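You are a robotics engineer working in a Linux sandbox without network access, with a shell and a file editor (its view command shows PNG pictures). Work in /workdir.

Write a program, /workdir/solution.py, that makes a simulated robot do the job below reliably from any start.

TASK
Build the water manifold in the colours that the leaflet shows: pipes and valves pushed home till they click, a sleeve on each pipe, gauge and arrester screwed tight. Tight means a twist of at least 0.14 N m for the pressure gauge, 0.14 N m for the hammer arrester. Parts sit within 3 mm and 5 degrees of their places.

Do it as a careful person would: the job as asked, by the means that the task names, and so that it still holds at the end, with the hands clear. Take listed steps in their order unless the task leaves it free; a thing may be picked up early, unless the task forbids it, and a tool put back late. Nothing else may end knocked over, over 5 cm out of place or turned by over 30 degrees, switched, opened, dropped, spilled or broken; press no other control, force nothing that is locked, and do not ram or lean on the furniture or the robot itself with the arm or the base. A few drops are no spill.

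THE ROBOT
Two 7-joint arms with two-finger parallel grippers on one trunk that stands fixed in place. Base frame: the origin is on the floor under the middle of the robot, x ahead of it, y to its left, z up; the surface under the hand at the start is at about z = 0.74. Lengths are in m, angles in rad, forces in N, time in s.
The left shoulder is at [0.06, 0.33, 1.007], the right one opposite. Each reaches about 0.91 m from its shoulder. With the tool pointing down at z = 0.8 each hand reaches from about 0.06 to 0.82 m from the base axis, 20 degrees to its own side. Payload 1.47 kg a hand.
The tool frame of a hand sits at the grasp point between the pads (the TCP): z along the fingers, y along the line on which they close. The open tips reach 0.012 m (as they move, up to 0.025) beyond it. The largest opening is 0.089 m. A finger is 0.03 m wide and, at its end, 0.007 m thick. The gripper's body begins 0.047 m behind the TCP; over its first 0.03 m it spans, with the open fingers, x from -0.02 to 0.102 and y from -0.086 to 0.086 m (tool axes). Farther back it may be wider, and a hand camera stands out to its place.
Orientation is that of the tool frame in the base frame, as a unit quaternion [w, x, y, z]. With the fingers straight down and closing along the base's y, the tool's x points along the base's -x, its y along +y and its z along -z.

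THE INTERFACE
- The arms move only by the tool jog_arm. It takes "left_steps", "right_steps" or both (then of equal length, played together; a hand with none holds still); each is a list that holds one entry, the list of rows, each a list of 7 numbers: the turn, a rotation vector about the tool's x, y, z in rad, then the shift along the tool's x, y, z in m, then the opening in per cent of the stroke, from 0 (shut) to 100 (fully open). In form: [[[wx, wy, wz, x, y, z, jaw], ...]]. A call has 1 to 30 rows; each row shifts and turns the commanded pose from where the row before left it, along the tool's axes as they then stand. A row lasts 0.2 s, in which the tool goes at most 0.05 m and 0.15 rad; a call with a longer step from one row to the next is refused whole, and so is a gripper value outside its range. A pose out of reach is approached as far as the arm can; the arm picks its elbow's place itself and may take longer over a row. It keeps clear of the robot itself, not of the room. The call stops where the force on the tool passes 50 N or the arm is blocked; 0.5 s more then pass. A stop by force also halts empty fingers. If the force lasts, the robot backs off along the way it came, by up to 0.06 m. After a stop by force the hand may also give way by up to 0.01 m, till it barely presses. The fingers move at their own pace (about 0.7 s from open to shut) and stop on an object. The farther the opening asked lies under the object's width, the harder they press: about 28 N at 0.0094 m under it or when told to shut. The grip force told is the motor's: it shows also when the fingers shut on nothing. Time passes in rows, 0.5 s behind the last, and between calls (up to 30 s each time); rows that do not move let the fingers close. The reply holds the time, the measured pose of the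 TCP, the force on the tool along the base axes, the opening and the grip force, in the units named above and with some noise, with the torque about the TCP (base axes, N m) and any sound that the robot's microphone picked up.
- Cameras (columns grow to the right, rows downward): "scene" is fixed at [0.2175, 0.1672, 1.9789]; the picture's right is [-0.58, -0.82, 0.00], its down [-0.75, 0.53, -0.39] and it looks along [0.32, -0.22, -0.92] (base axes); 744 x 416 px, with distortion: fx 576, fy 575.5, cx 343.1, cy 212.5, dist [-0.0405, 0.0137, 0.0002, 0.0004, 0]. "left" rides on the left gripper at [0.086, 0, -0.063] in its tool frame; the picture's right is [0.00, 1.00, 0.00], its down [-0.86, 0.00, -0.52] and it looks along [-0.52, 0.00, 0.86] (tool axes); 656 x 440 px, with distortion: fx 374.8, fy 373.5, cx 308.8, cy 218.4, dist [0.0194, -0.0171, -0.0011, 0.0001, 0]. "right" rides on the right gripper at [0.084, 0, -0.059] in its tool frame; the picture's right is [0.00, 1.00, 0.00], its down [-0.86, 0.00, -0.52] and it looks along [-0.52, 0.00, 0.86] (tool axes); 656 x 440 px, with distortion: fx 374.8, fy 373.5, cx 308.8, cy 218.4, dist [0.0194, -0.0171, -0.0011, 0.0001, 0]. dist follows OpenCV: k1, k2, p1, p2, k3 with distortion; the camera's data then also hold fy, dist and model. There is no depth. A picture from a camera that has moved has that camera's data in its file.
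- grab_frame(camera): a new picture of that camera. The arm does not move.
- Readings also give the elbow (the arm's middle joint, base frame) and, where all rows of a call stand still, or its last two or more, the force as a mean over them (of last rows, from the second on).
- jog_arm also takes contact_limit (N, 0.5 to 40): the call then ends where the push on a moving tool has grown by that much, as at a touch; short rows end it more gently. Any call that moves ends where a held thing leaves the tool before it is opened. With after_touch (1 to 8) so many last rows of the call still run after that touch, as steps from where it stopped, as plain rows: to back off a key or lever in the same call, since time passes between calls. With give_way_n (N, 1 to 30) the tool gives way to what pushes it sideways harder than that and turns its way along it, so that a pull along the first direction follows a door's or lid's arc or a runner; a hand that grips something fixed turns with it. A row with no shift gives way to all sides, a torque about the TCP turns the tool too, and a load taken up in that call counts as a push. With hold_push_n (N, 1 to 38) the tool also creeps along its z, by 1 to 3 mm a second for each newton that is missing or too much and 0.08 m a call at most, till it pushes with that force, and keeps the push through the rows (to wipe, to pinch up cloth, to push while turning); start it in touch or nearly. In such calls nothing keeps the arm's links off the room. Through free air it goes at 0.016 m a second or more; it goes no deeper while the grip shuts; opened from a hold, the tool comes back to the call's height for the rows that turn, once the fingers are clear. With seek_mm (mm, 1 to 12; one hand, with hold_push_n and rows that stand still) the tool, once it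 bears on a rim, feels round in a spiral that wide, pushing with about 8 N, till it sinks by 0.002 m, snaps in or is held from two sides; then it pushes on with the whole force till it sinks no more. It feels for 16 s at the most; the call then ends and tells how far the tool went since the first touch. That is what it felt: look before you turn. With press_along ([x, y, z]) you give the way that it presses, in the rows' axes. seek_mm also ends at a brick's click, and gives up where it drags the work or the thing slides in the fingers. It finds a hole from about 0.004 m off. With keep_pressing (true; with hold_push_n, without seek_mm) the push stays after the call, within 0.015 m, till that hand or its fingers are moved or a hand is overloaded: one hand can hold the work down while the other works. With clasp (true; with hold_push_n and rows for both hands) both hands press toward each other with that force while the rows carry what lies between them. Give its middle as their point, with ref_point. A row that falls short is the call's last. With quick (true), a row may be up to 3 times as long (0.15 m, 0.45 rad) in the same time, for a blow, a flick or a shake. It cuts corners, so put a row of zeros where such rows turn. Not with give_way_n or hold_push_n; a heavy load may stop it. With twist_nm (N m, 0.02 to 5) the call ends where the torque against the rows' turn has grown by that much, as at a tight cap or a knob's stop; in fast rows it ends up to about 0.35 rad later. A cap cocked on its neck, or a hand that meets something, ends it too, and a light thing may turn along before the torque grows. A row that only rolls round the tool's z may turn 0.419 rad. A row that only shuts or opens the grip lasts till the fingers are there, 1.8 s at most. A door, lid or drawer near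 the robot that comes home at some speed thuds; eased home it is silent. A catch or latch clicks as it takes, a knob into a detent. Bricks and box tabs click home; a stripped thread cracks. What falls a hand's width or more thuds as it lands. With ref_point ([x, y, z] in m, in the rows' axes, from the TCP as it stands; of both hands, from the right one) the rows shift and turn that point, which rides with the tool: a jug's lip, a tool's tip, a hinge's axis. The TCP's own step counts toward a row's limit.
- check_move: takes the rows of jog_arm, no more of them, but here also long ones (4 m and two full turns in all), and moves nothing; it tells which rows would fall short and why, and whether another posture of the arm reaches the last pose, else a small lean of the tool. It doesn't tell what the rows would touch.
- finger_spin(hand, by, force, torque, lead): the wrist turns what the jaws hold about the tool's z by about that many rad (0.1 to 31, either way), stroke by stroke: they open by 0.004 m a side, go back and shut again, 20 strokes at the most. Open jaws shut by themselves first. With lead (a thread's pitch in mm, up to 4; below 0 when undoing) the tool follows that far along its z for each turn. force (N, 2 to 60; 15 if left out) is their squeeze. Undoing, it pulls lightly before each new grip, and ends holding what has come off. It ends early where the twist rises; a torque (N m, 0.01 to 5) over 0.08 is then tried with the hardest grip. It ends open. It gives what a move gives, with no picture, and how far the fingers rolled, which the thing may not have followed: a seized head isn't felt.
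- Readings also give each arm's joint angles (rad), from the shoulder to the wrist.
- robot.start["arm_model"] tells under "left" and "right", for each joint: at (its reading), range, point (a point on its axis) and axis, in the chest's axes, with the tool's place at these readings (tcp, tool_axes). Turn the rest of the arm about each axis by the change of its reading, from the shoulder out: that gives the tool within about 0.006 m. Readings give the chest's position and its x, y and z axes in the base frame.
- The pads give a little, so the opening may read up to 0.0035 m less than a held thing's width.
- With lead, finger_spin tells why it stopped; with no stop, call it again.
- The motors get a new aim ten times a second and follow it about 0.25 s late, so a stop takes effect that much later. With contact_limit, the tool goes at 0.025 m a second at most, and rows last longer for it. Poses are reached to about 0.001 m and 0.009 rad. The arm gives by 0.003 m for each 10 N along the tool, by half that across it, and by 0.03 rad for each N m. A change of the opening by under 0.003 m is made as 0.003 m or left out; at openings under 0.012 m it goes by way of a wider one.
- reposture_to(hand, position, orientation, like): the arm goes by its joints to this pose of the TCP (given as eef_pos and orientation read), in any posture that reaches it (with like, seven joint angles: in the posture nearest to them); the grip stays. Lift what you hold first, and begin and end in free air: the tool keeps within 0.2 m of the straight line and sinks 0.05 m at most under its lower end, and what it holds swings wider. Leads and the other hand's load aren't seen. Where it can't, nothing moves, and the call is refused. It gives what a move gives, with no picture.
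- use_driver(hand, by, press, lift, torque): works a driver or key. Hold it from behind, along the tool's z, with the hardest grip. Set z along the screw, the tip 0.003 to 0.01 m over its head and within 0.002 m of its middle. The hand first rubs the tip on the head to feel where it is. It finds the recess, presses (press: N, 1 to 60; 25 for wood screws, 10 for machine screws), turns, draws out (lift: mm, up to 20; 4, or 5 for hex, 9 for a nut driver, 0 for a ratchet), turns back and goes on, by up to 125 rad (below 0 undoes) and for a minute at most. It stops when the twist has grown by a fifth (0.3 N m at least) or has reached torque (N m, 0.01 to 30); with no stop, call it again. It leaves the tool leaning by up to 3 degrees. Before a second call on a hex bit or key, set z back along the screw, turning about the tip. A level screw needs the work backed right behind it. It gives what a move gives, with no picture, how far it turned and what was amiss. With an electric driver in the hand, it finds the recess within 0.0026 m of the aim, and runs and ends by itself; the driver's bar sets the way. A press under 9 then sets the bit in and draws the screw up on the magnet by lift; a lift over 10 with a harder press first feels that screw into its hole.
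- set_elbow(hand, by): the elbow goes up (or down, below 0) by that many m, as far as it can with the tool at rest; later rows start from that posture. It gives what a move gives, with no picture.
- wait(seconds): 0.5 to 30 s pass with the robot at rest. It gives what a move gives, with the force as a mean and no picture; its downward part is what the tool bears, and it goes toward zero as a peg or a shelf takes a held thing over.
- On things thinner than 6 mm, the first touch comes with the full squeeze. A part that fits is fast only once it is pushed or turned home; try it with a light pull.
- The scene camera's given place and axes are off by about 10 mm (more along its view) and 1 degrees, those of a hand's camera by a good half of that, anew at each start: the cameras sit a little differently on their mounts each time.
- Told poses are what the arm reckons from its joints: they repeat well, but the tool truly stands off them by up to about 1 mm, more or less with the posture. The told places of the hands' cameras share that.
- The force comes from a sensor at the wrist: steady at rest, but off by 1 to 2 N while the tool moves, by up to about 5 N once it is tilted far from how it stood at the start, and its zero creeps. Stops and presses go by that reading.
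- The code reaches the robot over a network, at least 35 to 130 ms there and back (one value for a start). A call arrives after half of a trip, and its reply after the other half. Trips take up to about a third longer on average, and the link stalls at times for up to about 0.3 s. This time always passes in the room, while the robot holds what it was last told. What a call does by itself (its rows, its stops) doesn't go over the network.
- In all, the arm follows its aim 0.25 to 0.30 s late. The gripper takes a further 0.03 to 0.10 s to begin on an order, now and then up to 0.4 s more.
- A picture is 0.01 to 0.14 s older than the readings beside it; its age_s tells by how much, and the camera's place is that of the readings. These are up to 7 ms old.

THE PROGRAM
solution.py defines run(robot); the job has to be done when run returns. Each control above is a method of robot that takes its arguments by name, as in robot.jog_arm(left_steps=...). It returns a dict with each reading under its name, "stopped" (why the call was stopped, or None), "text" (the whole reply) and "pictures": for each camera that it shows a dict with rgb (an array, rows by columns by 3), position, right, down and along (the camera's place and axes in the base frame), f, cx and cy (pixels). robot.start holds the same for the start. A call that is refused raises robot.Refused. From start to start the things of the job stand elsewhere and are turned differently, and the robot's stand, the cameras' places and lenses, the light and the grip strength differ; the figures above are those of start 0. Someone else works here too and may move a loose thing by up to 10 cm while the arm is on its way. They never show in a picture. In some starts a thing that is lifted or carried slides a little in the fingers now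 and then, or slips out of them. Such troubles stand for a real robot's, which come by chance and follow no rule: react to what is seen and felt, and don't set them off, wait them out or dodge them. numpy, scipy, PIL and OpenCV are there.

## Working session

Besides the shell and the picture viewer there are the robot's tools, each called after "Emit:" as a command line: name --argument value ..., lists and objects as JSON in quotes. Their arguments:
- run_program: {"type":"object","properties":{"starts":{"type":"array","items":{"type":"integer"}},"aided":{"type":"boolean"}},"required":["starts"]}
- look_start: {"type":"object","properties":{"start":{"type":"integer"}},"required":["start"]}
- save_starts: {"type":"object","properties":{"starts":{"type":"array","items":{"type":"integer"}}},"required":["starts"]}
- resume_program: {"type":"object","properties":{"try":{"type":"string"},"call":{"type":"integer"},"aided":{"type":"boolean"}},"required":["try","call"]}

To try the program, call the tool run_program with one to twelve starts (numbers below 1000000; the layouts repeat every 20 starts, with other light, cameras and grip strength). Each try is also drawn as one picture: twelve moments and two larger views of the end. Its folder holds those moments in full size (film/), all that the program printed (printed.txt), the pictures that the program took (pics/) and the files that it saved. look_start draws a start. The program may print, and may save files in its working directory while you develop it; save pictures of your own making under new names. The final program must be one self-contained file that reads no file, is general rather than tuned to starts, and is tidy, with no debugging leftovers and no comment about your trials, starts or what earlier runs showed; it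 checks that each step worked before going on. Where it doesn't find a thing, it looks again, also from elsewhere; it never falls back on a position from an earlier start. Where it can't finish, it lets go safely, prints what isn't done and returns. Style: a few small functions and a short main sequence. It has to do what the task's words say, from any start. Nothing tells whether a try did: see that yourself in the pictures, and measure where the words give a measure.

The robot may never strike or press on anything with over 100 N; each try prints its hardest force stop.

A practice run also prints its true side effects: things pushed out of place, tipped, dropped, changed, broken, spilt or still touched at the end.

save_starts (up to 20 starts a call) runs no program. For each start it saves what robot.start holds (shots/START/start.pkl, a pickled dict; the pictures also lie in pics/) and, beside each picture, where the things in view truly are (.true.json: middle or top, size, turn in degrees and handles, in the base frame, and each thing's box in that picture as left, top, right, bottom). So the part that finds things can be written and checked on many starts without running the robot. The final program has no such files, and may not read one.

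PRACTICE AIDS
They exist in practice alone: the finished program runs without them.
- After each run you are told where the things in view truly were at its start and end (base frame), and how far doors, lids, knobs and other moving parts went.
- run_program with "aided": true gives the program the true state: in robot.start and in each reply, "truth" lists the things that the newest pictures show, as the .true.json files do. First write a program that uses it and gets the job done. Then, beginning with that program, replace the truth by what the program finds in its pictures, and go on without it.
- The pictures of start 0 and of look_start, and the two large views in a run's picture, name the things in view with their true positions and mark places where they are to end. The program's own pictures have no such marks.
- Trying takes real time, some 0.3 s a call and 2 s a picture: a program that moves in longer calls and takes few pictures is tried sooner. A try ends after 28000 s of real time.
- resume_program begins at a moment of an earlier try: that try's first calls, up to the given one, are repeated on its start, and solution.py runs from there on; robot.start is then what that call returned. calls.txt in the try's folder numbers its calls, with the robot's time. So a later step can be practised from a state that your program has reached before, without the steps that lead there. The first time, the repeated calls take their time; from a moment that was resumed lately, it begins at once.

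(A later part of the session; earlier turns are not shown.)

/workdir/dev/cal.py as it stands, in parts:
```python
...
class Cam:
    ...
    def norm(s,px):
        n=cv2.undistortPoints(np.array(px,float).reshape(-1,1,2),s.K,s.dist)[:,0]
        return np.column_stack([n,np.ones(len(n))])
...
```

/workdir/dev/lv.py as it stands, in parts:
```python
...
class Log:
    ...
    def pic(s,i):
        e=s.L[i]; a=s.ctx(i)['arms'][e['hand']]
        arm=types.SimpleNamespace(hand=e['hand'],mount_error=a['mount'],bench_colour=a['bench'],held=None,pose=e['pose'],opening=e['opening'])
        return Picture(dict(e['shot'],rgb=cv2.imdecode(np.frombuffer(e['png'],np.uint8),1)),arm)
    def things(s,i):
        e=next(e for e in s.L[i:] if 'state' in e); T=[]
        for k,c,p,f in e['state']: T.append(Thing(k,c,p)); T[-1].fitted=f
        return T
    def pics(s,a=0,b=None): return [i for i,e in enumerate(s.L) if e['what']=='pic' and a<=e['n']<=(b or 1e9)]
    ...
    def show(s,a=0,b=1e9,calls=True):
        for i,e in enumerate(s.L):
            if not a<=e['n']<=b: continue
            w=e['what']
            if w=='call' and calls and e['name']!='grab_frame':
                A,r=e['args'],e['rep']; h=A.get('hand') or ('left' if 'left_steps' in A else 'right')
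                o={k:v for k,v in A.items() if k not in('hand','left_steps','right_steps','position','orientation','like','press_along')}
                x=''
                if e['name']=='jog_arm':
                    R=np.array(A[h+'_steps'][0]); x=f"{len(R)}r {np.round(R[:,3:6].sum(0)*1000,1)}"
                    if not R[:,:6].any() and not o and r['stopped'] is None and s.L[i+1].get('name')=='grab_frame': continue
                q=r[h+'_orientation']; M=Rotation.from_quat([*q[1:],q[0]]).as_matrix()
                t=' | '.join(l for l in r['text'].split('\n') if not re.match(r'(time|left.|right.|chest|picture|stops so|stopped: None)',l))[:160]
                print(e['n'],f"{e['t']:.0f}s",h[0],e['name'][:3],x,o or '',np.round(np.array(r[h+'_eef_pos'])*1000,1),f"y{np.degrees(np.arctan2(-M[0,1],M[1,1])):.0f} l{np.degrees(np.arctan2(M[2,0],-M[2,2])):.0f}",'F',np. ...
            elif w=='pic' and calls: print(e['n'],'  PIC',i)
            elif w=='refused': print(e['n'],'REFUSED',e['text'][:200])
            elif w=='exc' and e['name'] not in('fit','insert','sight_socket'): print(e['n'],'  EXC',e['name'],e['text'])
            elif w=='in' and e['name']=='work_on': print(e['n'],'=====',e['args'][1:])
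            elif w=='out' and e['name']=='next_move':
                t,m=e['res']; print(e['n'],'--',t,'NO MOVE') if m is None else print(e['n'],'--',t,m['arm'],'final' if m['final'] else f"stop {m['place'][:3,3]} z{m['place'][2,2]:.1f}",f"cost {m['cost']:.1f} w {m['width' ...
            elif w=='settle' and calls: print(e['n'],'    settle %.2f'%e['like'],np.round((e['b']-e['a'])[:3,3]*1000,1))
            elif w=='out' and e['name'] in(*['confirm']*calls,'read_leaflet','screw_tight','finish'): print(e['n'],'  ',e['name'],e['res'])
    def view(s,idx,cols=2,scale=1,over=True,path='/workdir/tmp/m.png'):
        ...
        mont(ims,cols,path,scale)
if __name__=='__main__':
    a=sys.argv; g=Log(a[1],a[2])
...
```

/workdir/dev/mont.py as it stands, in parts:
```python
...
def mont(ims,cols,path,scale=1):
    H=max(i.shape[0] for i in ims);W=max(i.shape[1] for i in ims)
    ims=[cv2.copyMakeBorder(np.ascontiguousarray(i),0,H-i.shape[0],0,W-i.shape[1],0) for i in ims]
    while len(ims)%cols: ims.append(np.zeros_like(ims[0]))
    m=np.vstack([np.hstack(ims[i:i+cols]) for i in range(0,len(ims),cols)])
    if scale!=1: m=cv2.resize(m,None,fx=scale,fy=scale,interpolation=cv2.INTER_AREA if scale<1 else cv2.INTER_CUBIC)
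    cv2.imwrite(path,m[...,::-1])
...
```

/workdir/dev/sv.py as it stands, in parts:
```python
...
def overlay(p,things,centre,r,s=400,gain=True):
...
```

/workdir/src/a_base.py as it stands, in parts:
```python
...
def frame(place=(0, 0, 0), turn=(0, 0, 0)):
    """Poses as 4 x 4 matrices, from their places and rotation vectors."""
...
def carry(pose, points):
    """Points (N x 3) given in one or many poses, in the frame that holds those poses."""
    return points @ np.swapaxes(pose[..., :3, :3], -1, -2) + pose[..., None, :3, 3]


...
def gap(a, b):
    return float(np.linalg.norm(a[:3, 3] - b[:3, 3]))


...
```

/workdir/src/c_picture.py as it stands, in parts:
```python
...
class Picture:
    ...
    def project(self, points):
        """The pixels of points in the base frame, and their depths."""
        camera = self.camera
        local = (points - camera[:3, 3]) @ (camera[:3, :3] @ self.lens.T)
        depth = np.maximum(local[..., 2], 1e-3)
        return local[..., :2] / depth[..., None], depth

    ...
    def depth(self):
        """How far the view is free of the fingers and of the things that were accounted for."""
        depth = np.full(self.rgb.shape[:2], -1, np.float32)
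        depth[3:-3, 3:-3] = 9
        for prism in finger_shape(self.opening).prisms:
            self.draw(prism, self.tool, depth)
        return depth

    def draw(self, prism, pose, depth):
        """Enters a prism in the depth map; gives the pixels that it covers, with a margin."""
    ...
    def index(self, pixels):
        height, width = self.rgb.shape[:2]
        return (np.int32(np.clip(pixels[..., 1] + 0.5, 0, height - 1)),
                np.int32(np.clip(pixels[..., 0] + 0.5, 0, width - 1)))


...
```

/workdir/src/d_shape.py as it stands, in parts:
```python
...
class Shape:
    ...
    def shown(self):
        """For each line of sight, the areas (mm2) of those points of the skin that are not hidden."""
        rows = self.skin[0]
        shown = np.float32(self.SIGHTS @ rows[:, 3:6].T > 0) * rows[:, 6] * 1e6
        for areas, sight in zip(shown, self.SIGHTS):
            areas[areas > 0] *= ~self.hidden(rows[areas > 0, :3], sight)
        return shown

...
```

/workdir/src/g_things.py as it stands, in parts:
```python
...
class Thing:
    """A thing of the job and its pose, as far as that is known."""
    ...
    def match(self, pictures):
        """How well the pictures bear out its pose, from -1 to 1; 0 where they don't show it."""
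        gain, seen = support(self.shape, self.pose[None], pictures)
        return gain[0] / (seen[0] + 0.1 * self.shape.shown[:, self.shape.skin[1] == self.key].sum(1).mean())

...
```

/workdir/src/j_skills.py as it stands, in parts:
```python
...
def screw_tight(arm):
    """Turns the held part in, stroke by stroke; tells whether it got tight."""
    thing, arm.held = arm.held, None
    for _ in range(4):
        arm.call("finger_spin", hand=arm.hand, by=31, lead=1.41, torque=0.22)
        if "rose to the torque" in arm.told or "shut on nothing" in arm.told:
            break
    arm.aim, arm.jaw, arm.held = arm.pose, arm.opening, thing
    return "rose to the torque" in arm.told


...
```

Emit:
run_program --starts '[215,214,206,210,201,216]'

```text
start 215: the program ran to its end; ended at 1891 s after 1066 calls; force stops 0; side effects: none; picture: runs/019_start215/film.png
truly, at the start (base frame, m): marker sleeve middle [0.503, 0.512, 0.75], turned -40.0 degrees; marker sleeve middle [0.664, 0.24, 0.75], turned 100.0 degrees; marker sleeve middle [0.588, 0.529, 0.75], turned 151.0 degrees; marker sleeve middle [0.801, 0.173, 0.75], turned -177.0 degrees; marker sleeve middle [0.806, 0.217, 0.75], turned 71.0 degrees; marker sleeve middle [0.755, 0.232, 0.75], turned -121.0 degrees; pipe stub middle [0.45, 0.362, 0.793], turned -62.0 degrees; pipe stub middle [0.472, 0.32, 0.793], turned -62.0 degrees; pipe stub middle [0.495, 0.278, 0.793], turned -62.0 degrees; pipe stub middle [0.499, 0.389, 0.793], turned -62.0 degrees; pipe stub middle [0.522, 0.346, 0.793], turned -62.0 degrees; pipe stub middle [0.544, 0.304, 0.793], turned -62.0 degrees; shut-off valve middle [0.754, 0.084, 0.753], turned 138.0 degrees; shut-off valve middle [0.731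, -0.153, 0.751], turned -179.0 degrees; shut-off valve middle [0.602, -0.152, 0.753], turned 88.0 degrees; shut-off valve middle [0.483, -0.021, 0.751], turned -7.0 degrees
truly, at the end (base frame, m): marker sleeve middle [0.685, 0.13, 0.835], turned -142.0 degrees; marker sleeve middle [0.595, 0.07, 0.835], turned -29.0 degrees; marker sleeve middle [0.595, 0.01, 0.835], turned 57.0 degrees; marker sleeve middle [0.595, 0.13, 0.835], turned -162.0 degrees; marker sleeve middle [0.685, 0.07, 0.835], turned 76.0 degrees; marker sleeve middle [0.685, 0.01, 0.835], turned 162.0 degrees; pipe stub middle [0.595, 0.13, 0.846], turned -28.0 degrees; pipe stub middle [0.595, 0.07, 0.846], turned -89.0 degrees; shut-off valve middle [0.587, 0.13, 0.902], turned -90.0 degrees; shut-off valve middle [0.587, 0.07, 0.902], turned -90.0 degrees; shut-off valve middle [0.587, 0.01, 0.902], turned -91.0 degrees; shut-off valve middle [0.677, 0.13, 0.902], turned -90.0 degrees; shut-off valve middle [0.677, 0.01, 0.902], turned -92.0 degrees; shut-off valve middle [0.677, 0.07, 0.902], turned -91.0 degrees; pressure gauge middle [0.595, -0.065, 0.824], turned 149.0 degrees; hammer arrester middle [0.685, -0.065, 0.853], turned 88.0 degrees
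arrester: it is not where it was
The manifold is built.

start 214: the program ran to its end; ended at 2026 s after 1133 calls; force stops 0; side effects: none; picture: runs/019_start214/film.png
truly, at the start (base frame, m): marker sleeve middle [0.786, 0.338, 0.75], turned 52.0 degrees; marker sleeve middle [0.714, 0.322, 0.75], turned 40.0 degrees; marker sleeve middle [0.779, 0.433, 0.75], turned -77.0 degrees; marker sleeve middle [0.72, 0.423, 0.75], turned -7.0 degrees; marker sleeve middle [0.759, 0.149, 0.75], turned 86.0 degrees; marker sleeve middle [0.805, 0.181, 0.75], turned 167.0 degrees; pipe stub middle [0.557, 0.379, 0.793], turned -90.0 degrees; pipe stub middle [0.557, 0.331, 0.793], turned -90.0 degrees; pipe stub middle [0.557, 0.283, 0.793], turned -90.0 degrees; pipe stub middle [0.613, 0.379, 0.793], turned -90.0 degrees; pipe stub middle [0.613, 0.331, 0.793], turned -90.0 degrees; pipe stub middle [0.613, 0.283, 0.793], turned -90.0 degrees; shut-off valve middle [0.499, 0.091, 0.751], turned 87.0 degrees; shut-off valve middle [0.441, -0.346, 0.751], turned -19.0 degrees; shut-off valve middle [0.751, -0.19, 0.751], turned 161.0 degrees; shut-off valve middle [0.532, -0.365, 0.751], turned 10.0 degrees
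truly, at the end (base frame, m): marker sleeve middle [0.686, 0.13, 0.835], turned 10.0 degrees; marker sleeve middle [0.595, 0.07, 0.835], turned 0.0 degrees; marker sleeve middle [0.595, 0.01, 0.835], turned -149.0 degrees; marker sleeve middle [0.595, 0.13, 0.835], turned -74.0 degrees; marker sleeve middle [0.685, 0.07, 0.835], turned 7.0 degrees; marker sleeve middle [0.685, 0.01, 0.835], turned 134.0 degrees; pipe stub middle [0.595, 0.13, 0.846], turned 177.0 degrees; pipe stub middle [0.595, 0.07, 0.846], turned -89.0 degrees; shut-off valve middle [0.587, 0.13, 0.902], turned -89.0 degrees; shut-off valve middle [0.587, 0.01, 0.902], turned -90.0 degrees; shut-off valve middle [0.587, 0.07, 0.902], turned -91.0 degrees; shut-off valve middle [0.677, 0.01, 0.902], turned -90.0 degrees; shut-off valve middle [0.677, 0.07, 0.902], turned -92.0 degrees; shut-off valve middle [0.677, 0.13, 0.902], turned -90.0 degrees; pressure gauge middle [0.595, -0.065, 0.824], turned 22.0 degrees; hammer arrester middle [0.685, -0.065, 0.853], turned 37.0 degrees
gauge: it slipped out of the fingers
yellow sleeve: it was not found
blue valve: it slipped out of the fingers
The manifold is built.

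start 206: the program ran to its end; ended at 1772 s after 972 calls; force stops 0; side effects: none; picture: runs/019_start206/film.png
truly, at the start (base frame, m): marker sleeve middle [0.472, 0.113, 0.75], turned -85.0 degrees; marker sleeve middle [0.411, 0.295, 0.75], turned -169.0 degrees; marker sleeve middle [0.766, 0.29, 0.75], turned 170.0 degrees; marker sleeve middle [0.494, 0.332, 0.75], turned -15.0 degrees; marker sleeve middle [0.567, 0.475, 0.75], turned 84.0 degrees; marker sleeve middle [0.686, 0.225, 0.75], turned 159.0 degrees; pipe stub middle [0.557, 0.329, 0.793], turned -90.0 degrees; pipe stub middle [0.557, 0.281, 0.793], turned -90.0 degrees; pipe stub middle [0.557, 0.233, 0.793], turned -90.0 degrees; pipe stub middle [0.613, 0.329, 0.793], turned -90.0 degrees; pipe stub middle [0.613, 0.281, 0.793], turned -90.0 degrees; pipe stub middle [0.613, 0.233, 0.793], turned -90.0 degrees; shut-off valve middle [0.632, -0.263, 0.751], turned 45.0 degrees; shut-off valve middle [0.732, -0.295, 0.751], turned -127.0 degrees; shut-off valve middle [0.462, -0.375, 0.751], turned -67.0 degrees; shut-off valve middle [0.488, -0.189, 0.751], turned 97.0 degrees
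truly, at the end (base frame, m): marker sleeve middle [0.595, 0.079, 0.835], turned -100.0 degrees; marker sleeve middle [0.595, 0.019, 0.835], turned 152.0 degrees; marker sleeve middle [0.595, -0.041, 0.835], turned 101.0 degrees; marker sleeve middle [0.685, 0.08, 0.835], turned -56.0 degrees; marker sleeve middle [0.685, 0.02, 0.835], turned 50.0 degrees; marker sleeve middle [0.685, -0.04, 0.835], turned 131.0 degrees; pipe stub middle [0.595, 0.08, 0.846], turned -46.0 degrees; pipe stub middle [0.595, 0.02, 0.846], turned -58.0 degrees; pipe stub middle [0.685, 0.08, 0.846], turned -57.0 degrees; pipe stub middle [0.685, 0.02, 0.846], turned -87.0 degrees; shut-off valve middle [0.587, 0.08, 0.902], turned -91.0 degrees; shut-off valve middle [0.587, 0.02, 0.902], turned -91.0 degrees; shut-off valve middle [0.587, -0.04, 0.902], turned -91.0 degrees; shut-off valve middle [0.677, 0.02, 0.902], turned -90.0 degrees; shut-off valve middle [0.677, 0.08, 0.902], turned -90.0 degrees; shut-off valve middle [0.677, -0.04, 0.902], turned -91.0 degrees
The manifold is built.

start 210: the program ran to its end; ended at 2062 s after 1098 calls; force stops 0; side effects: none; picture: runs/019_start210/film.png
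truly, at the start (base frame, m): marker sleeve middle [0.745, 0.054, 0.75], turned 11.0 degrees; marker sleeve middle [0.719, 0.43, 0.75], turned 46.0 degrees; marker sleeve middle [0.469, -0.045, 0.75], turned -38.0 degrees; marker sleeve middle [0.713, 0.24, 0.75], turned 124.0 degrees; marker sleeve middle [0.515, 0.451, 0.75], turned -41.0 degrees; marker sleeve middle [0.724, 0.378, 0.75], turned -53.0 degrees; pipe stub middle [0.524, 0.282, 0.793], turned -98.0 degrees; pipe stub middle [0.517, 0.234, 0.793], turned -98.0 degrees; pipe stub middle [0.51, 0.187, 0.793], turned -98.0 degrees; pipe stub middle [0.58, 0.274, 0.793], turned -98.0 degrees; pipe stub middle [0.573, 0.226, 0.793], turned -98.0 degrees; pipe stub middle [0.566, 0.179, 0.793], turned -98.0 degrees; shut-off valve middle [0.789, -0.474, 0.751], turned 24.0 degrees; shut-off valve middle [0.642, -0.437, 0.751], turned 69.0 degrees; shut-off valve middle [0.393, -0.189, 0.751], turned -51.0 degrees; shut-off valve middle [0.724, -0.448, 0.751], turned -4.0 degrees
truly, at the end (base frame, m): marker sleeve middle [0.685, 0.03, 0.835], turned -45.0 degrees; marker sleeve middle [0.595, -0.03, 0.835], turned -2.0 degrees; marker sleeve middle [0.595, -0.09, 0.835], turned -57.0 degrees; marker sleeve middle [0.595, 0.03, 0.835], turned 111.0 degrees; marker sleeve middle [0.685, -0.03, 0.835], turned -122.0 degrees; marker sleeve middle [0.685, -0.09, 0.835], turned -42.0 degrees; pipe stub middle [0.595, 0.03, 0.846], turned 164.0 degrees; pipe stub middle [0.595, -0.03, 0.846], turned -60.0 degrees; shut-off valve middle [0.587, -0.09, 0.902], turned -91.0 degrees; shut-off valve middle [0.587, -0.03, 0.902], turned -91.0 degrees; shut-off valve middle [0.587, 0.03, 0.902], turned -91.0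 degrees; shut-off valve middle [0.677, -0.09, 0.902], turned -91.0 degrees; shut-off valve middle [0.677, 0.03, 0.902], turned -90.0 degrees; shut-off valve middle [0.677, -0.03, 0.902], turned -91.0 degrees; pressure gauge middle [0.595, -0.165, 0.824], turned 23.0 degrees; hammer arrester middle [0.685, -0.165, 0.853], turned 54.0 degrees
white sleeve: the fingers did not close on it
red valve: it slipped out of the fingers
The manifold is built.

start 201: the program ran to its end; ended at 1857 s after 1010 calls; force stops 0; side effects: none; picture: runs/019_start201/film.png
truly, at the start (base frame, m): marker sleeve middle [0.487, 0.298, 0.75], turned 141.0 degrees; marker sleeve middle [0.829, 0.162, 0.75], turned 85.0 degrees; marker sleeve middle [0.498, -0.025, 0.75], turned 87.0 degrees; marker sleeve middle [0.702, 0.222, 0.75], turned -90.0 degrees; marker sleeve middle [0.428, 0.121, 0.75], turned -99.0 degrees; marker sleeve middle [0.787, 0.058, 0.75], turned -169.0 degrees; pipe stub middle [0.581, 0.271, 0.793], turned -94.0 degrees; pipe stub middle [0.577, 0.223, 0.793], turned -94.0 degrees; pipe stub middle [0.574, 0.175, 0.793], turned -94.0 degrees; pipe stub middle [0.637, 0.267, 0.793], turned -94.0 degrees; pipe stub middle [0.633, 0.219, 0.793], turned -94.0 degrees; pipe stub middle [0.63, 0.171, 0.793], turned -94.0 degrees; shut-off valve middle [0.767, -0.138, 0.751], turned -178.0 degrees; shut-off valve middle [0.432, -0.147, 0.751], turned -70.0 degrees; shut-off valve middle [0.625, -0.291, 0.775], turned -109.0 degrees; shut-off valve middle [0.614, -0.382, 0.751], turned -19.0 degrees
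truly, at the end (base frame, m): marker sleeve middle [0.685, -0.02, 0.835], turned 15.0 degrees; marker sleeve middle [0.595, -0.08, 0.835], turned 0.0 degrees; marker sleeve middle [0.595, -0.14, 0.835], turned 73.0 degrees; marker sleeve middle [0.595, -0.02, 0.835], turned -158.0 degrees; marker sleeve middle [0.685, -0.08, 0.835], turned -122.0 degrees; marker sleeve middle [0.685, -0.14, 0.835], turned 82.0 degrees; pipe stub middle [0.595, -0.02, 0.846], turned -43.0 degrees; pipe stub middle [0.595, -0.08, 0.846], turned -63.0 degrees; pipe stub middle [0.685, -0.02, 0.846], turned 2.0 degrees; pipe stub middle [0.685, -0.08, 0.846], turned -50.0 degrees; pipe stub middle [0.685, -0.14, 0.846], turned -61.0 degrees; shut-off valve middle [0.587, -0.02, 0.902], turned -91.0 degrees; shut-off valve middle [0.587, -0.08, 0.902], turned -91.0 degrees; shut-off valve middle [0.587, -0.14, 0.902], turned -88.0 degrees; shut-off valve middle [0.677, -0.14, 0.902], turned -90.0 degrees; shut-off valve middle [0.677, -0.02, 0.902], turned -89.0 degrees
green sleeve: the fingers did not close on it
The manifold is built.

start 216: the program ran to its end; ended at 1611 s after 867 calls; force stops 0; side effects: none; picture: runs/019_start216/film.png
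truly, at the start (base frame, m): marker sleeve middle [0.341, 0.237, 0.75], turned -143.0 degrees; marker sleeve middle [0.524, 0.158, 0.75], turned 53.0 degrees; marker sleeve middle [0.394, -0.028, 0.75], turned 56.0 degrees; marker sleeve middle [0.718, 0.247, 0.75], turned -78.0 degrees; marker sleeve middle [0.692, 0.461, 0.75], turned -25.0 degrees; marker sleeve middle [0.853, 0.307, 0.75], turned -162.0 degrees; pipe stub middle [0.563, 0.336, 0.793], turned -90.0 degrees; pipe stub middle [0.563, 0.288, 0.793], turned -90.0 degrees; pipe stub middle [0.563, 0.24, 0.793], turned -90.0 degrees; pipe stub middle [0.619, 0.336, 0.793], turned -90.0 degrees; pipe stub middle [0.619, 0.288, 0.793], turned -90.0 degrees; pipe stub middle [0.619, 0.24, 0.793], turned -90.0 degrees; shut-off valve middle [0.452, -0.098, 0.751], turned 139.0 degrees; shut-off valve middle [0.344, -0.275, 0.751], turned -83.0 degrees; shut-off valve middle [0.644, -0.329, 0.751], turned -56.0 degrees; shut-off valve middle [0.485, -0.439, 0.751], turned 133.0 degrees
truly, at the end (base frame, m): marker sleeve middle [0.685, 0.08, 0.835], turned -89.0 degrees; marker sleeve middle [0.685, -0.04, 0.835], turned 18.0 degrees; marker sleeve middle [0.595, -0.04, 0.835], turned 49.0 degrees; marker sleeve middle [0.595, 0.08, 0.835], turned -109.0 degrees; marker sleeve middle [0.685, 0.02, 0.835], turned -102.0 degrees; marker sleeve middle [0.595, 0.02, 0.835], turned 143.0 degrees; pipe stub middle [0.595, 0.08, 0.846], turned -173.0 degrees; pipe stub middle [0.595, 0.02, 0.846], turned -58.0 degrees; pipe stub middle [0.685, 0.08, 0.846], turned -157.0 degrees; pipe stub middle [0.685, 0.02, 0.846], turned -105.0 degrees; shut-off valve middle [0.587, 0.08, 0.902], turned -91.0 degrees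; shut-off valve middle [0.587, 0.02, 0.902], turned -91.0 degrees; shut-off valve middle [0.587, -0.04, 0.902], turned -90.0 degrees; shut-off valve middle [0.677, 0.02, 0.902], turned -90.0 degrees; shut-off valve middle [0.677, -0.04, 0.902], turned -90.0 degrees; shut-off valve middle [0.677, 0.08, 0.902], turned -91.0 degrees
The manifold is built.
```

```bash
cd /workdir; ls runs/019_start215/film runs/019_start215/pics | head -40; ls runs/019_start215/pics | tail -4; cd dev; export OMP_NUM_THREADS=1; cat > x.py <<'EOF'
from lv import *
ims=[]
for run,ks in ((18,[212,205,207,202,219,203]),(19,[215,214,206,210,201,216])):
  for k in ks:
    g=Log(run,k)
    sp=[re.sub(r'\s+',' ',' '.join(l for l in e['rep']['text'].split('\n') if 'torque' in l and not l.startswith(('left','right'))))[:130] for e in g.L if e['what']=='call' and e['name']=='finger_spin']
    fm=max(np.linalg.norm(e['rep'][h+'_wrist_force']) for e in g.L if e['what']=='call' and 'left_wrist_force' in e['rep'] for h in('left','right'))
    print(k,'maxF %.0f'%fm,[e['res'] for e in g.L if e['what']=='out' and e['name']=='read_leaflet'],[s for s in sp if s],'snaps',sum('snap' in e['rep']['text'] for e in g.L if e['what']=='call'),'crack',sum('crack' in e['rep']['text'] for e in g.L if e['what']=='call'))
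EOF
python3 x.py
```

```text
runs/019_start215/film:
00_0s.png
01_38s.png
02_92s.png
03_160s.png
04_231s.png
05_421s.png
06_700s.png
07_959s.png
08_1246s.png
09_1456s.png
10_1704s.png
11_1891s.png

runs/019_start215/pics:
000_left.json
000_left.png
000_right.json
000_right.png
000_scene.json
000_scene.png
011_left.json
011_left.png
014_left.json
014_left.png
017_left.json
017_left.png
021_left.json
021_left.png
026_left.json
026_left.png
030_left.json
030_left.png
039_right.json
039_right.png
042_right.json
042_right.png
046_right.json
046_right.png
049_right.json
988_right.json
988_right.png
997_right.json
997_right.png
212 maxF 42 [{'red': ['white', 'yellow', 'green'], 'blue': ['white', 'green', 'orange']}] ['stopped: the twist at the wrist rose to the torque asked for', 'stopped: the twist at the wrist rose to the torque asked for'] snaps 12 crack 0
205 maxF 43 [{'red': ['white', 'yellow', 'green'], 'blue': ['white', 'green', 'orange']}] ['stopped: the twist at the wrist rose to the torque asked for', 'stopped: the twist at the wrist rose to the torque asked for'] snaps 12 crack 0
207 maxF 43 [{'red': ['white', 'yellow', 'green'], 'blue': ['white', 'green', 'orange']}] ['stopped: the twist at the wrist rose to the torque asked for', 'stopped: the twist at the wrist rose to the torque asked for'] snaps 12 crack 0
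202 maxF 43 [{'red': ['white', 'yellow', 'green'], 'blue': ['white', 'green', 'orange']}] ['stopped: the twist at the wrist rose to the torque asked for', 'stopped: the twist at the wrist rose to the torque asked for'] snaps 12 crack 0
219 maxF 40 [{'red': ['white', 'yellow', 'green'], 'blue': ['white', 'green', 'orange']}] ['stopped: the twist at the wrist rose to the torque asked for', 'stopped: the twist at the wrist rose to the torque asked for'] snaps 12 crack 0
203 maxF 44 [{'red': ['white', 'yellow', 'green'], 'blue': ['white', 'green', 'orange']}] ['stopped: the twist at the wrist rose to the torque asked for', 'stopped: the twist at the wrist rose to the torque asked for'] snaps 12 crack 0
215 maxF 39 [{'red': ['white', 'yellow', 'green'], 'blue': ['white', 'green', 'orange']}] ['stopped: the twist at the wrist rose to the torque asked for', 'stopped: the twist at the wrist rose to the torque asked for'] snaps 12 crack 0
214 maxF 46 [{'red': ['white', 'yellow', 'green'], 'blue': ['white', 'green', 'orange']}] ['stopped: the twist at the wrist rose to the torque asked for', 'stopped: the twist at the wrist rose to the torque asked for'] snaps 12 crack 0
206 maxF 42 [{'red': ['white', 'yellow', 'green'], 'blue': ['white', 'green', 'orange']}] ['stopped: the twist at the wrist rose to the torque asked for', 'stopped: the twist at the wrist rose to the torque asked for'] snaps 12 crack 0
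210 maxF 34 [{'red': ['white', 'yellow', 'green'], 'blue': ['white', 'green', 'orange']}] ['stopped: the twist at the wrist rose to the torque asked for', 'stopped: the twist at the wrist rose to the torque asked for'] snaps 12 crack 0
201 maxF 42 [{'red': ['white', 'yellow', 'green'], 'blue': ['white', 'green', 'orange']}] ['stopped: the twist at the wrist rose to the torque asked for', 'stopped: the twist at the wrist rose to the torque asked for'] snaps 12 crack 0
216 maxF 44 [{'red': ['white', 'yellow', 'green'], 'blue': ['white', 'green', 'orange']}] ['stopped: the twist at the wrist rose to the torque asked for', 'stopped: the twist at the wrist rose to the torque asked for'] snaps 12 crack 0
```

```bash
cd /workdir/dev; export OMP_NUM_THREADS=1; for k in 214 210 201; do echo == $k; python3 lv.py 19 $k | cut -c1-150 | grep -B2 -A3 "EXC work_on"; done
```

```text
== 214
98 ===== ['gauge']
98 -- gauge left final cost 0.1 w 50.0 op 66.0 grip [ 0.  0. 14.] [-0. -0. -1.]
106   EXC work_on Setback('it slipped out of the fingers')
147 ===== ['gauge']
147 -- gauge left final cost 0.2 w 50.0 op 66.0 grip [ 0.  0. 14.] [-0. -0. -1.]
166    screw_tight True
--
446    finish None
446 ===== ['yellow sleeve']
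446   EXC work_on Setback('it was not found')
496 ===== ['yellow sleeve']
496 -- yellow sleeve left final cost 0.8 w 23.0 op 39.0 grip [ 0.  0. 16.] [-0.  0. -1.]
520    finish None
--
843 -- blue valve right stop [ 0.43  -0.115  0.775] z1.0 cost 2.2 w 41.8 op 57.8 grip [ -3. -17.  10.] [-0.19  0.68 -0.71]
853   EXC set_down Setback('it slipped out of the fingers')
853   EXC work_on Setback('it slipped out of the fingers')
900 ===== ['blue valve']
900 -- blue valve right stop [0.43  0.115 0.754] z-0.0 cost 4.0 w 41.8 op 57.8 grip [-3. 17. -5.] [-0.26 -0.9   0.34]
920 -- blue valve right stop [0.43  0.245 0.775] z1.0 cost 2.7 w 41.8 op 57.8 grip [-3. 17.  7.] [-0.24 -0.83 -0.5 ]
== 210
467 -- white sleeve left final cost 0.6 w 23.0 op 39.0 grip [-0. -0. 16.] [ 0. -0. -1.]
475   EXC take Setback('the fingers did not close on it')
475   EXC work_on Setback('the fingers did not close on it')
521 ===== ['white sleeve']
521 -- white sleeve left final cost 0.8 w 23.0 op 39.0 grip [-0.  0. 16.] [-0. -0. -1.]
545    finish None
--
609 -- red valve right stop [0.43  0.075 0.775] z1.0 cost 2.3 w 41.8 op 57.8 grip [ -3. -17.   7.] [-0.24  0.83 -0.5 ]
620   EXC set_down Setback('it slipped out of the fingers')
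620   EXC work_on Setback('it slipped out of the fingers')
660 ===== ['red valve']
660 -- red valve left stop [0.43  0.075 0.775] z1.0 cost 3.1 w 41.8 op 57.8 grip [ -3. -18.  22.] [-0.19  0.68 -0.71]
686 -- red valve left final cost 0.5 w 27.1 op 43.1 grip [-3. -1. 28.] [ 0.16  0.06 -0.98]
== 201
400 -- green sleeve left final cost 1.3 w 23.0 op 39.0 grip [ 5.  3. 20.] [-0.3  -0.17 -0.94]
410   EXC take Setback('the fingers did not close on it')
410   EXC work_on Setback('the fingers did not close on it')
461 ===== ['green sleeve']
461 -- green sleeve left stop [ 0.38  -0.065  0.75 ] z1.0 cost 3.5 w 23.0 op 39.0 grip [-2.  8. 20.] [ 0.13 -0.48 -0.87]
484 -- green sleeve right final cost 0.8 w 23.0 op 39.0 grip [ 0.  0. 16.] [ 0. -0. -1.]
```

```bash
cd /workdir/dev; export OMP_NUM_THREADS=1; python3 lv.py 19 210 467 478 | cut -c1-170; python3 lv.py 19 201 400 412 | cut -c1-170; cat > x.py <<'EOF'
from lv import *
ims=[]
for k,a,b in ((210,467,476),(201,400,411)):
    g=Log(19,k); i=g.pics(a,b)[-1]; p=g.pic(i); ims.append(draw(p,g.things(i)))
    e=next(e for e in g.L[i:] if e['what']=='in' and e['name']=='confirm'); o=next(e for e in g.L[i:] if e['what']=='out' and e['name']=='survey')
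    print([(x[:2],x[2][:3,3],y[2][:3,3]) for x,y in zip(e['state'],o['state']) if x[2] is not None and y[2] is not None and gap(x[2],y[2])>.002])
g=Log(19,214)
for e in g.L:
    if e['what']=='out' and e['name'] in('survey','read_leaflet','next_move') and e['n']<500: print(e['n'],e['name'],[None if s[2] is None else s[2][:3,3] for s in e['state'] if s[:2]==('sleeve','yellow')])
for i in g.pics()[:2]: ims.append(g.pic(i).rgb)
mont(ims,2,'/workdir/tmp/m.png',1)
EOF
python3 x.py
```

```text
467   PIC 935
467     settle 0.73 [ 0. -0.  0.]
467    confirm 4.723403647255431e-05
467    finish None
467 ===== ['white sleeve']
467 -- white sleeve left final cost 0.6 w 23.0 op 39.0 grip [-0. -0. 16.] [ 0. -0. -1.]
468 993s l rep   [717.9  77.9 949.4] y143 l13 F [0. 0. 0.] o88.8 
469 995s l rep   [714.6 240.7 828.3] y167 l-0 F [0. 0. 0.] o88.8 
470 997s l jog 1r [0. 0. 0.]  [714.3 241.9 826.6] y167 l-0 F [0. 0. 0.] o88.8 
471   PIC 951
471     settle 0.85 [-1.3 -0.8  0. ]
471    confirm 0.001261854819211039
472 999s l jog 5r [-1.   1.1 -0. ]  [713.  241.3 826.3] y167 l-0 F [0. 0. 0.] o38.8 
473 1002s l jog 13r [ 0. -0. 60.] {'contact_limit': 4} [713.1 241.  766.7] y167 l-0 F [0. 0. 0.] o38.8 
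474 1004s l jog 1r [0. 0. 0.]  [713.1 241.  766.7] y167 l-0 F [0. 0. 0.] o0.0 
475 1005s l jog 1r [0. 0. 0.]  [713.1 241.1 766.7] y167 l-0 F [0. 0. 0.] o38.8 
475   EXC take Setback('the fingers did not close on it')
475   EXC work_on Setback('the fingers did not close on it')
476 1007s l jog 5r [  0.2  -0.  -60.4]  [713.  241.4 827.4] y167 l-0 F [ 0.  0. -0.] o38.8 
477 1008s r jog 1r [0.2 0.1 0.8]  [ 330.2 -480.  1099.4] y180 l17 F [ 0.  0. -0.] o0.0 
478 1010s l jog 1r [0. 0. 0.]  [713.1 241.4 827.4] y167 l-0 F [0. 0. 0.] o88.8 
400   PIC 788
400     settle 0.59 [0.4 0.3 0. ]
400    confirm 0.0004056007106845172
400    finish None
400 ===== ['green sleeve']
400 -- green sleeve left final cost 1.3 w 23.0 op 39.0 grip [ 5.  3. 20.] [-0.3  -0.17 -0.94]
401 876s r rep   [ 566.5 -371.  1103.3] y-166 l8 F [-1.  1. -0.] o88.7 
402 877s r rep   [ 330.1 -480.3 1099.5] y-180 l17 F [-1.  1. -0.] o88.7 
403 879s l rep   [ 636.6  382.2 1069.7] y169 l17 F [ 1. -0.  0.] o88.7 
404 882s l rep   [780.9  62.5 831.2] y155 l20 F [ 1. -0.  0.] o88.7 
405 884s l jog 1r [0. 0. 0.]  [780.   60.9 830.1] y155 l20 F [ 1. -0.  0.] o88.7 
406   PIC 806
406     settle 0.86 [ 1.2 -0.9  0. ]
406    confirm 0.0012459017776972336
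407 886s l jog 5r [1.4 0.3 0.5]  [781.3  60.1 830.3] y155 l20 F [ 1. -0.  0.] o39.3 
408 889s l jog 12r [-20.5  -0.   56.4] {'contact_limit': 4} [781.1  59.6 769.6] y155 l20 F [ 1. -0.  0.] o39.3 
409 890s l jog 1r [0. 0. 0.]  [781.1  59.7 769.6] y155 l20 F [ 1. -0.  0.] o0.0 
410 891s l jog 1r [0. 0. 0.]  [781.1  59.7 769.7] y155 l20 F [ 1. -0.  0.] o38.8 
410   EXC take Setback('the fingers did not close on it')
410   EXC work_on Setback('the fingers did not close on it')
411 893s l jog 4r [ 20.2   0.3 -56.2]  [781.5  59.6 829.9] y155 l20 F [ 1. -0.  0.] o38.8 
412 894s r jog 1r [-0.1  0.3  0.5]  [ 330.3 -480.2 1100. ] y-180 l17 F [-1.  0. -0.] o88.7 
[(('sleeve', 'white'), array([0.714, 0.242, 0.75 ]), array([0.75, 0.3 , 0.75]))]
[(('sleeve', 'green'), array([0.785, 0.058, 0.75 ]), array([ 0.822, -0.006,  0.75 ]))]
50 survey []
60 read_leaflet []
60 next_move [array([0.76 , 0.148, 0.75 ])]
79 next_move [array([0.76 , 0.148, 0.75 ])]
98 next_move [array([ 0.391, -0.125,  0.75 ])]
147 survey [None]
147 next_move [None]
169 next_move [None]
191 next_move [None]
214 next_move [None]
251 next_move [None]
286 next_move [None]
318 next_move [None]
355 next_move [None]
391 next_move [None]
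424 next_move [None]
496 survey [array([ 0.39 , -0.126,  0.75 ])]
496 next_move [array([ 0.39 , -0.126,  0.75 ])]
```

View /workdir/tmp/m.png

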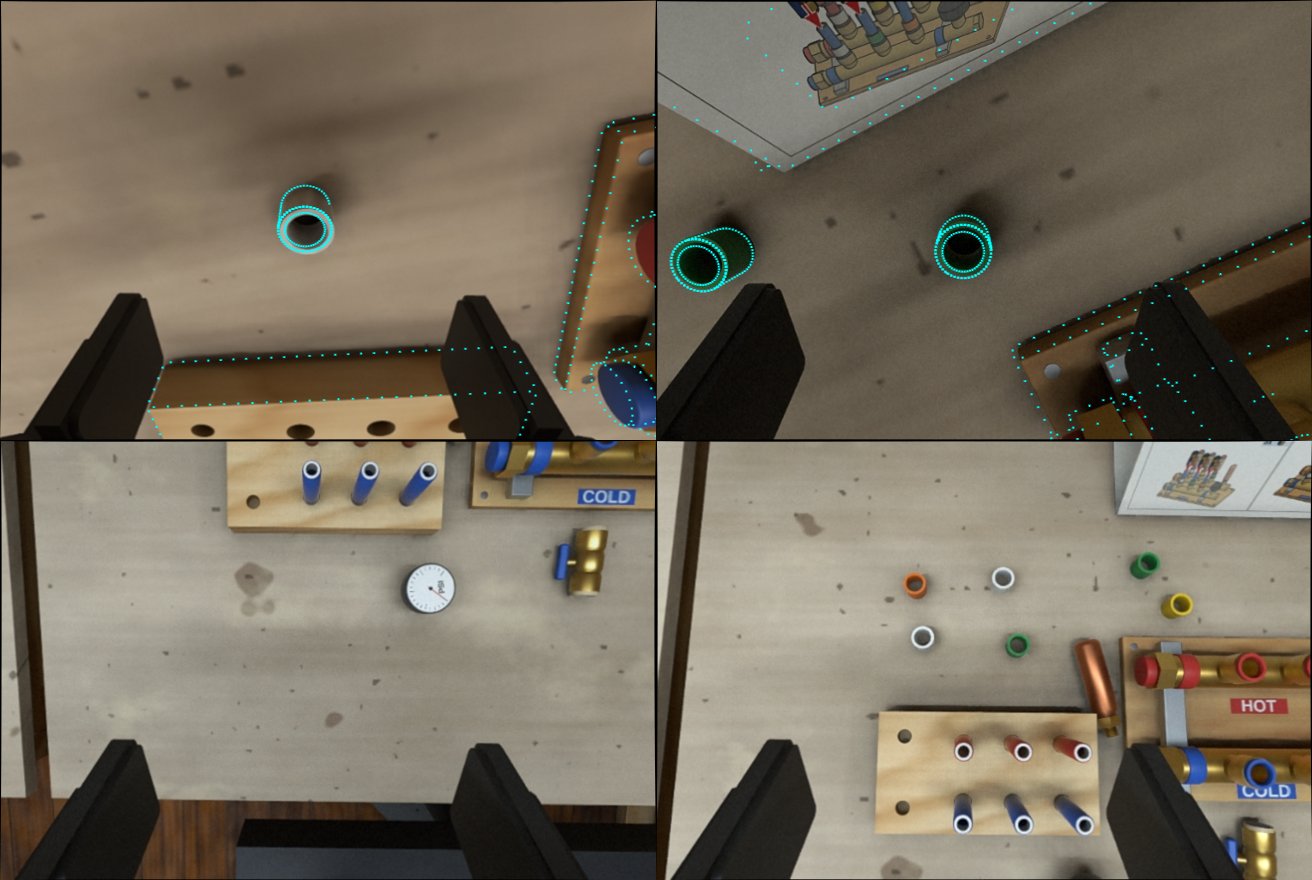

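```bash
cd /workdir/dev; export OMP_NUM_THREADS=1; cat > x.py <<'EOF'
from lv import *
g=Log(19,214); idx=g.pics(107,147); P=[g.pic(i) for i in idx]
t=Thing('sleeve','yellow',frame((.39,-.126,.75)))
ims=[]
for i,p in zip(idx,P):
    px,d=p.project(t.pose[None,:3,3]); print(i,p.arm.hand,px,d,t.match([p]))
    im=p.rgb.copy(); cv2.circle(im,tuple(np.int32(np.clip(px[0],-2000,2000)).tolist()),25,(255,0,255),2); ims.append(im)
mont(ims,4,'/workdir/tmp/m.png',.55)
EOF
python3 x.py
```

```text
211 left [[688.693 358.687]] [0.452] 0.0
215 left [[805.576 385.288]] [0.388] 0.0
220 left [[620.9  544.99]] [0.3] 0.0
226 left [[416.975 -30.671]] [0.425] 0.0
232 left [[503.126 330.349]] [0.486] 0.0
237 right [[ 69.924 179.216]] [0.414] 0.053821121780003145
241 right [[ 22.215 575.44 ]] [0.328] 0.0
246 right [[ 87.628 426.187]] [0.348] 0.0
250 right [[260.107 230.241]] [0.405] 0.006359538485901865
255 right [[292.245 265.86 ]] [0.478] 0.1889873946188708
```

View /workdir/tmp/m.png

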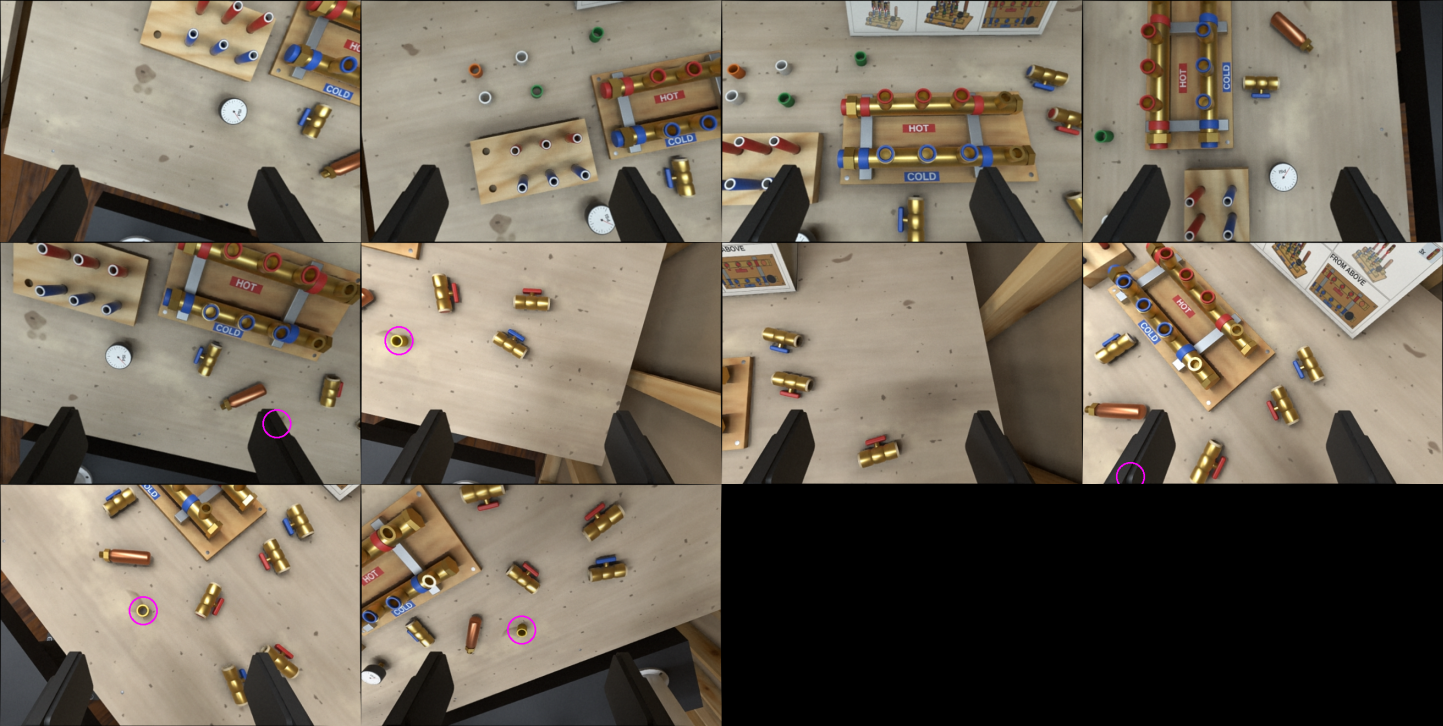

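```bash
cd /workdir/dev; export OMP_NUM_THREADS=1; cat > x.py <<'EOF'
from lv import *
def hsv(p,t):
    rows,mat=t.shape.skin; eye=(np.linalg.inv(t.pose)@p.camera)[:3,3]
    a=t.shape.shown[np.argmax(t.shape.SIGHTS@eye)]>0
    px,d=p.project(carry(t.pose,rows[a,:3])); v,u=p.index(px); ok=d<p.depth[v,u]
    c=np.float32(cv2.GaussianBlur(np.float32(p.rgb),(0,0),.6)/p.arm.bench_colour); H=cv2.cvtColor(c,cv2.COLOR_RGB2HSV)[v[ok],u[ok]]
    H[:,0]=(H[:,0]+45)%360-45
    return H
if __name__=='__main__':
  g=Log(19,214); t=Thing('sleeve','yellow',frame((.39,-.126,.75))); ims=[]
  for i in (237,250,255):
    p=g.pic(i); H=hsv(p,t); print(p.arm.bench_colour,np.percentile(H,[10,30,50,70,90],axis=0).T.tolist())
    ims+=[overlay(p,[],t.pose[:3,3],.025,260)]
  mont(ims,3,'/workdir/tmp/m.png',1)
  for run,ks in ((18,[212,205,207,202,219,203]),(19,[215,214,206,210,201,216])):
   for k in ks:
    g=Log(run,k); st=next(i for i,e in enumerate(g.L) if e['what']=='in' and e['name']=='work_on'); T=g.things(st); P=[g.pic(i) for i in g.pics()[:12]]; o=[]
    for h in('left','right'):
      for kind,col in(('sleeve','yellow'),('sleeve','orange'),('valve','red')):
        H=np.vstack([hsv(p,t) for p in P if p.arm.hand==h for t in T if (t.kind,t.colour)==(kind,col) and t.pose is not None]); H=H[H[:,1]>.35]
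        if kind=='valve': H=H[H[:,0]>20]
        o.append(f"{h[0]}{col[0] if kind=='sleeve' else 'B'} "+('/'.join('%.0f'%x for x in np.percentile(H[:,0],[15,50,85])) if len(H)>50 else '-'))
    print(k,'  '.join(o),flush=True)
EOF
python3 x.py
```

```text
[168. 153. 133.] [[43.438821411132814, 45.5332763671875, 47.20494079589844, 57.3953872680664, 66.66664581298828], [0.25464674830436707, 0.3703080415725708, 0.4944232404232025, 0.6740902662277222, 0.759423041343689], [0.5284053444862366, 0.7278207063674926, 0.8499938249588013, 1.0579067468643188, 1.4158267974853516]]
[168. 153. 133.] [[47.451672363281254, 52.31471252441406, 56.97796630859375, 58.81816101074219, 62.28550720214844], [0.24576406180858612, 0.30192577838897705, 0.34804895520210266, 0.41069714426994325, 0.49745150208473204], [0.5931679725646972, 0.8125564813613891, 1.1011441946029663, 1.3669617176055908, 1.4561119079589844]]
[168. 153. 133.] [[44.452781677246094, 45.531890869140625, 47.10496520996094, 52.77262878417969, 56.88824462890625], [0.3352368474006653, 0.4736049473285675, 0.6216586828231812, 0.7588520050048828, 0.8992341756820679], [0.3918951153755188, 0.5466004610061646, 0.6130210161209106, 0.8147562742233276, 1.1471796035766602]]
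212 ly 47/52/55  lo 19/22/24  lB 39/42/46  ry -  ro 19/20/22  rB 35/41/44
205 ly 52/53/54  lo 18/20/21  lB 33/41/45  ry 48/52/54  ro -  rB 35/41/45
207 ly 51/52/55  lo 20/23/25  lB 36/42/48  ry 49/50/53  ro -  rB 37/41/46
202 ly 49/51/54  lo 19/21/23  lB 32/40/46  ry 49/51/55  ro 20/22/24  rB 37/41/46
219 ly 49/51/54  lo 23/24/25  lB 39/41/46  ry -  ro 21/23/25  rB 37/41/44
203 ly 49/52/54  lo 22/24/25  lB 37/40/42  ry -  ro 18/23/25  rB 36/41/44
215 ly 51/53/55  lo 19/23/24  lB 34/41/44  ry -  ro -  rB 34/40/44
214 ly 49/52/54  lo 21/23/25  lB 37/40/43  ry 48/51/55  ro -  rB 35/40/44
206 ly 48/51/55  lo 21/23/25  lB 36/41/45  ry -  ro 22/24/25  rB 38/41/44
210 ly 45/50/55  lo 20/22/24  lB 35/40/46  ry 48/49/51  ro 19/21/23  rB 36/41/45
201 ly 48/52/55  lo 20/22/24  lB -  ry 47/49/53  ro 19/20/22  rB 37/41/45
216 ly 38/50/54  lo 20/22/24  lB 38/41/43  ry -  ro 18/21/22  rB 38/41/46
```

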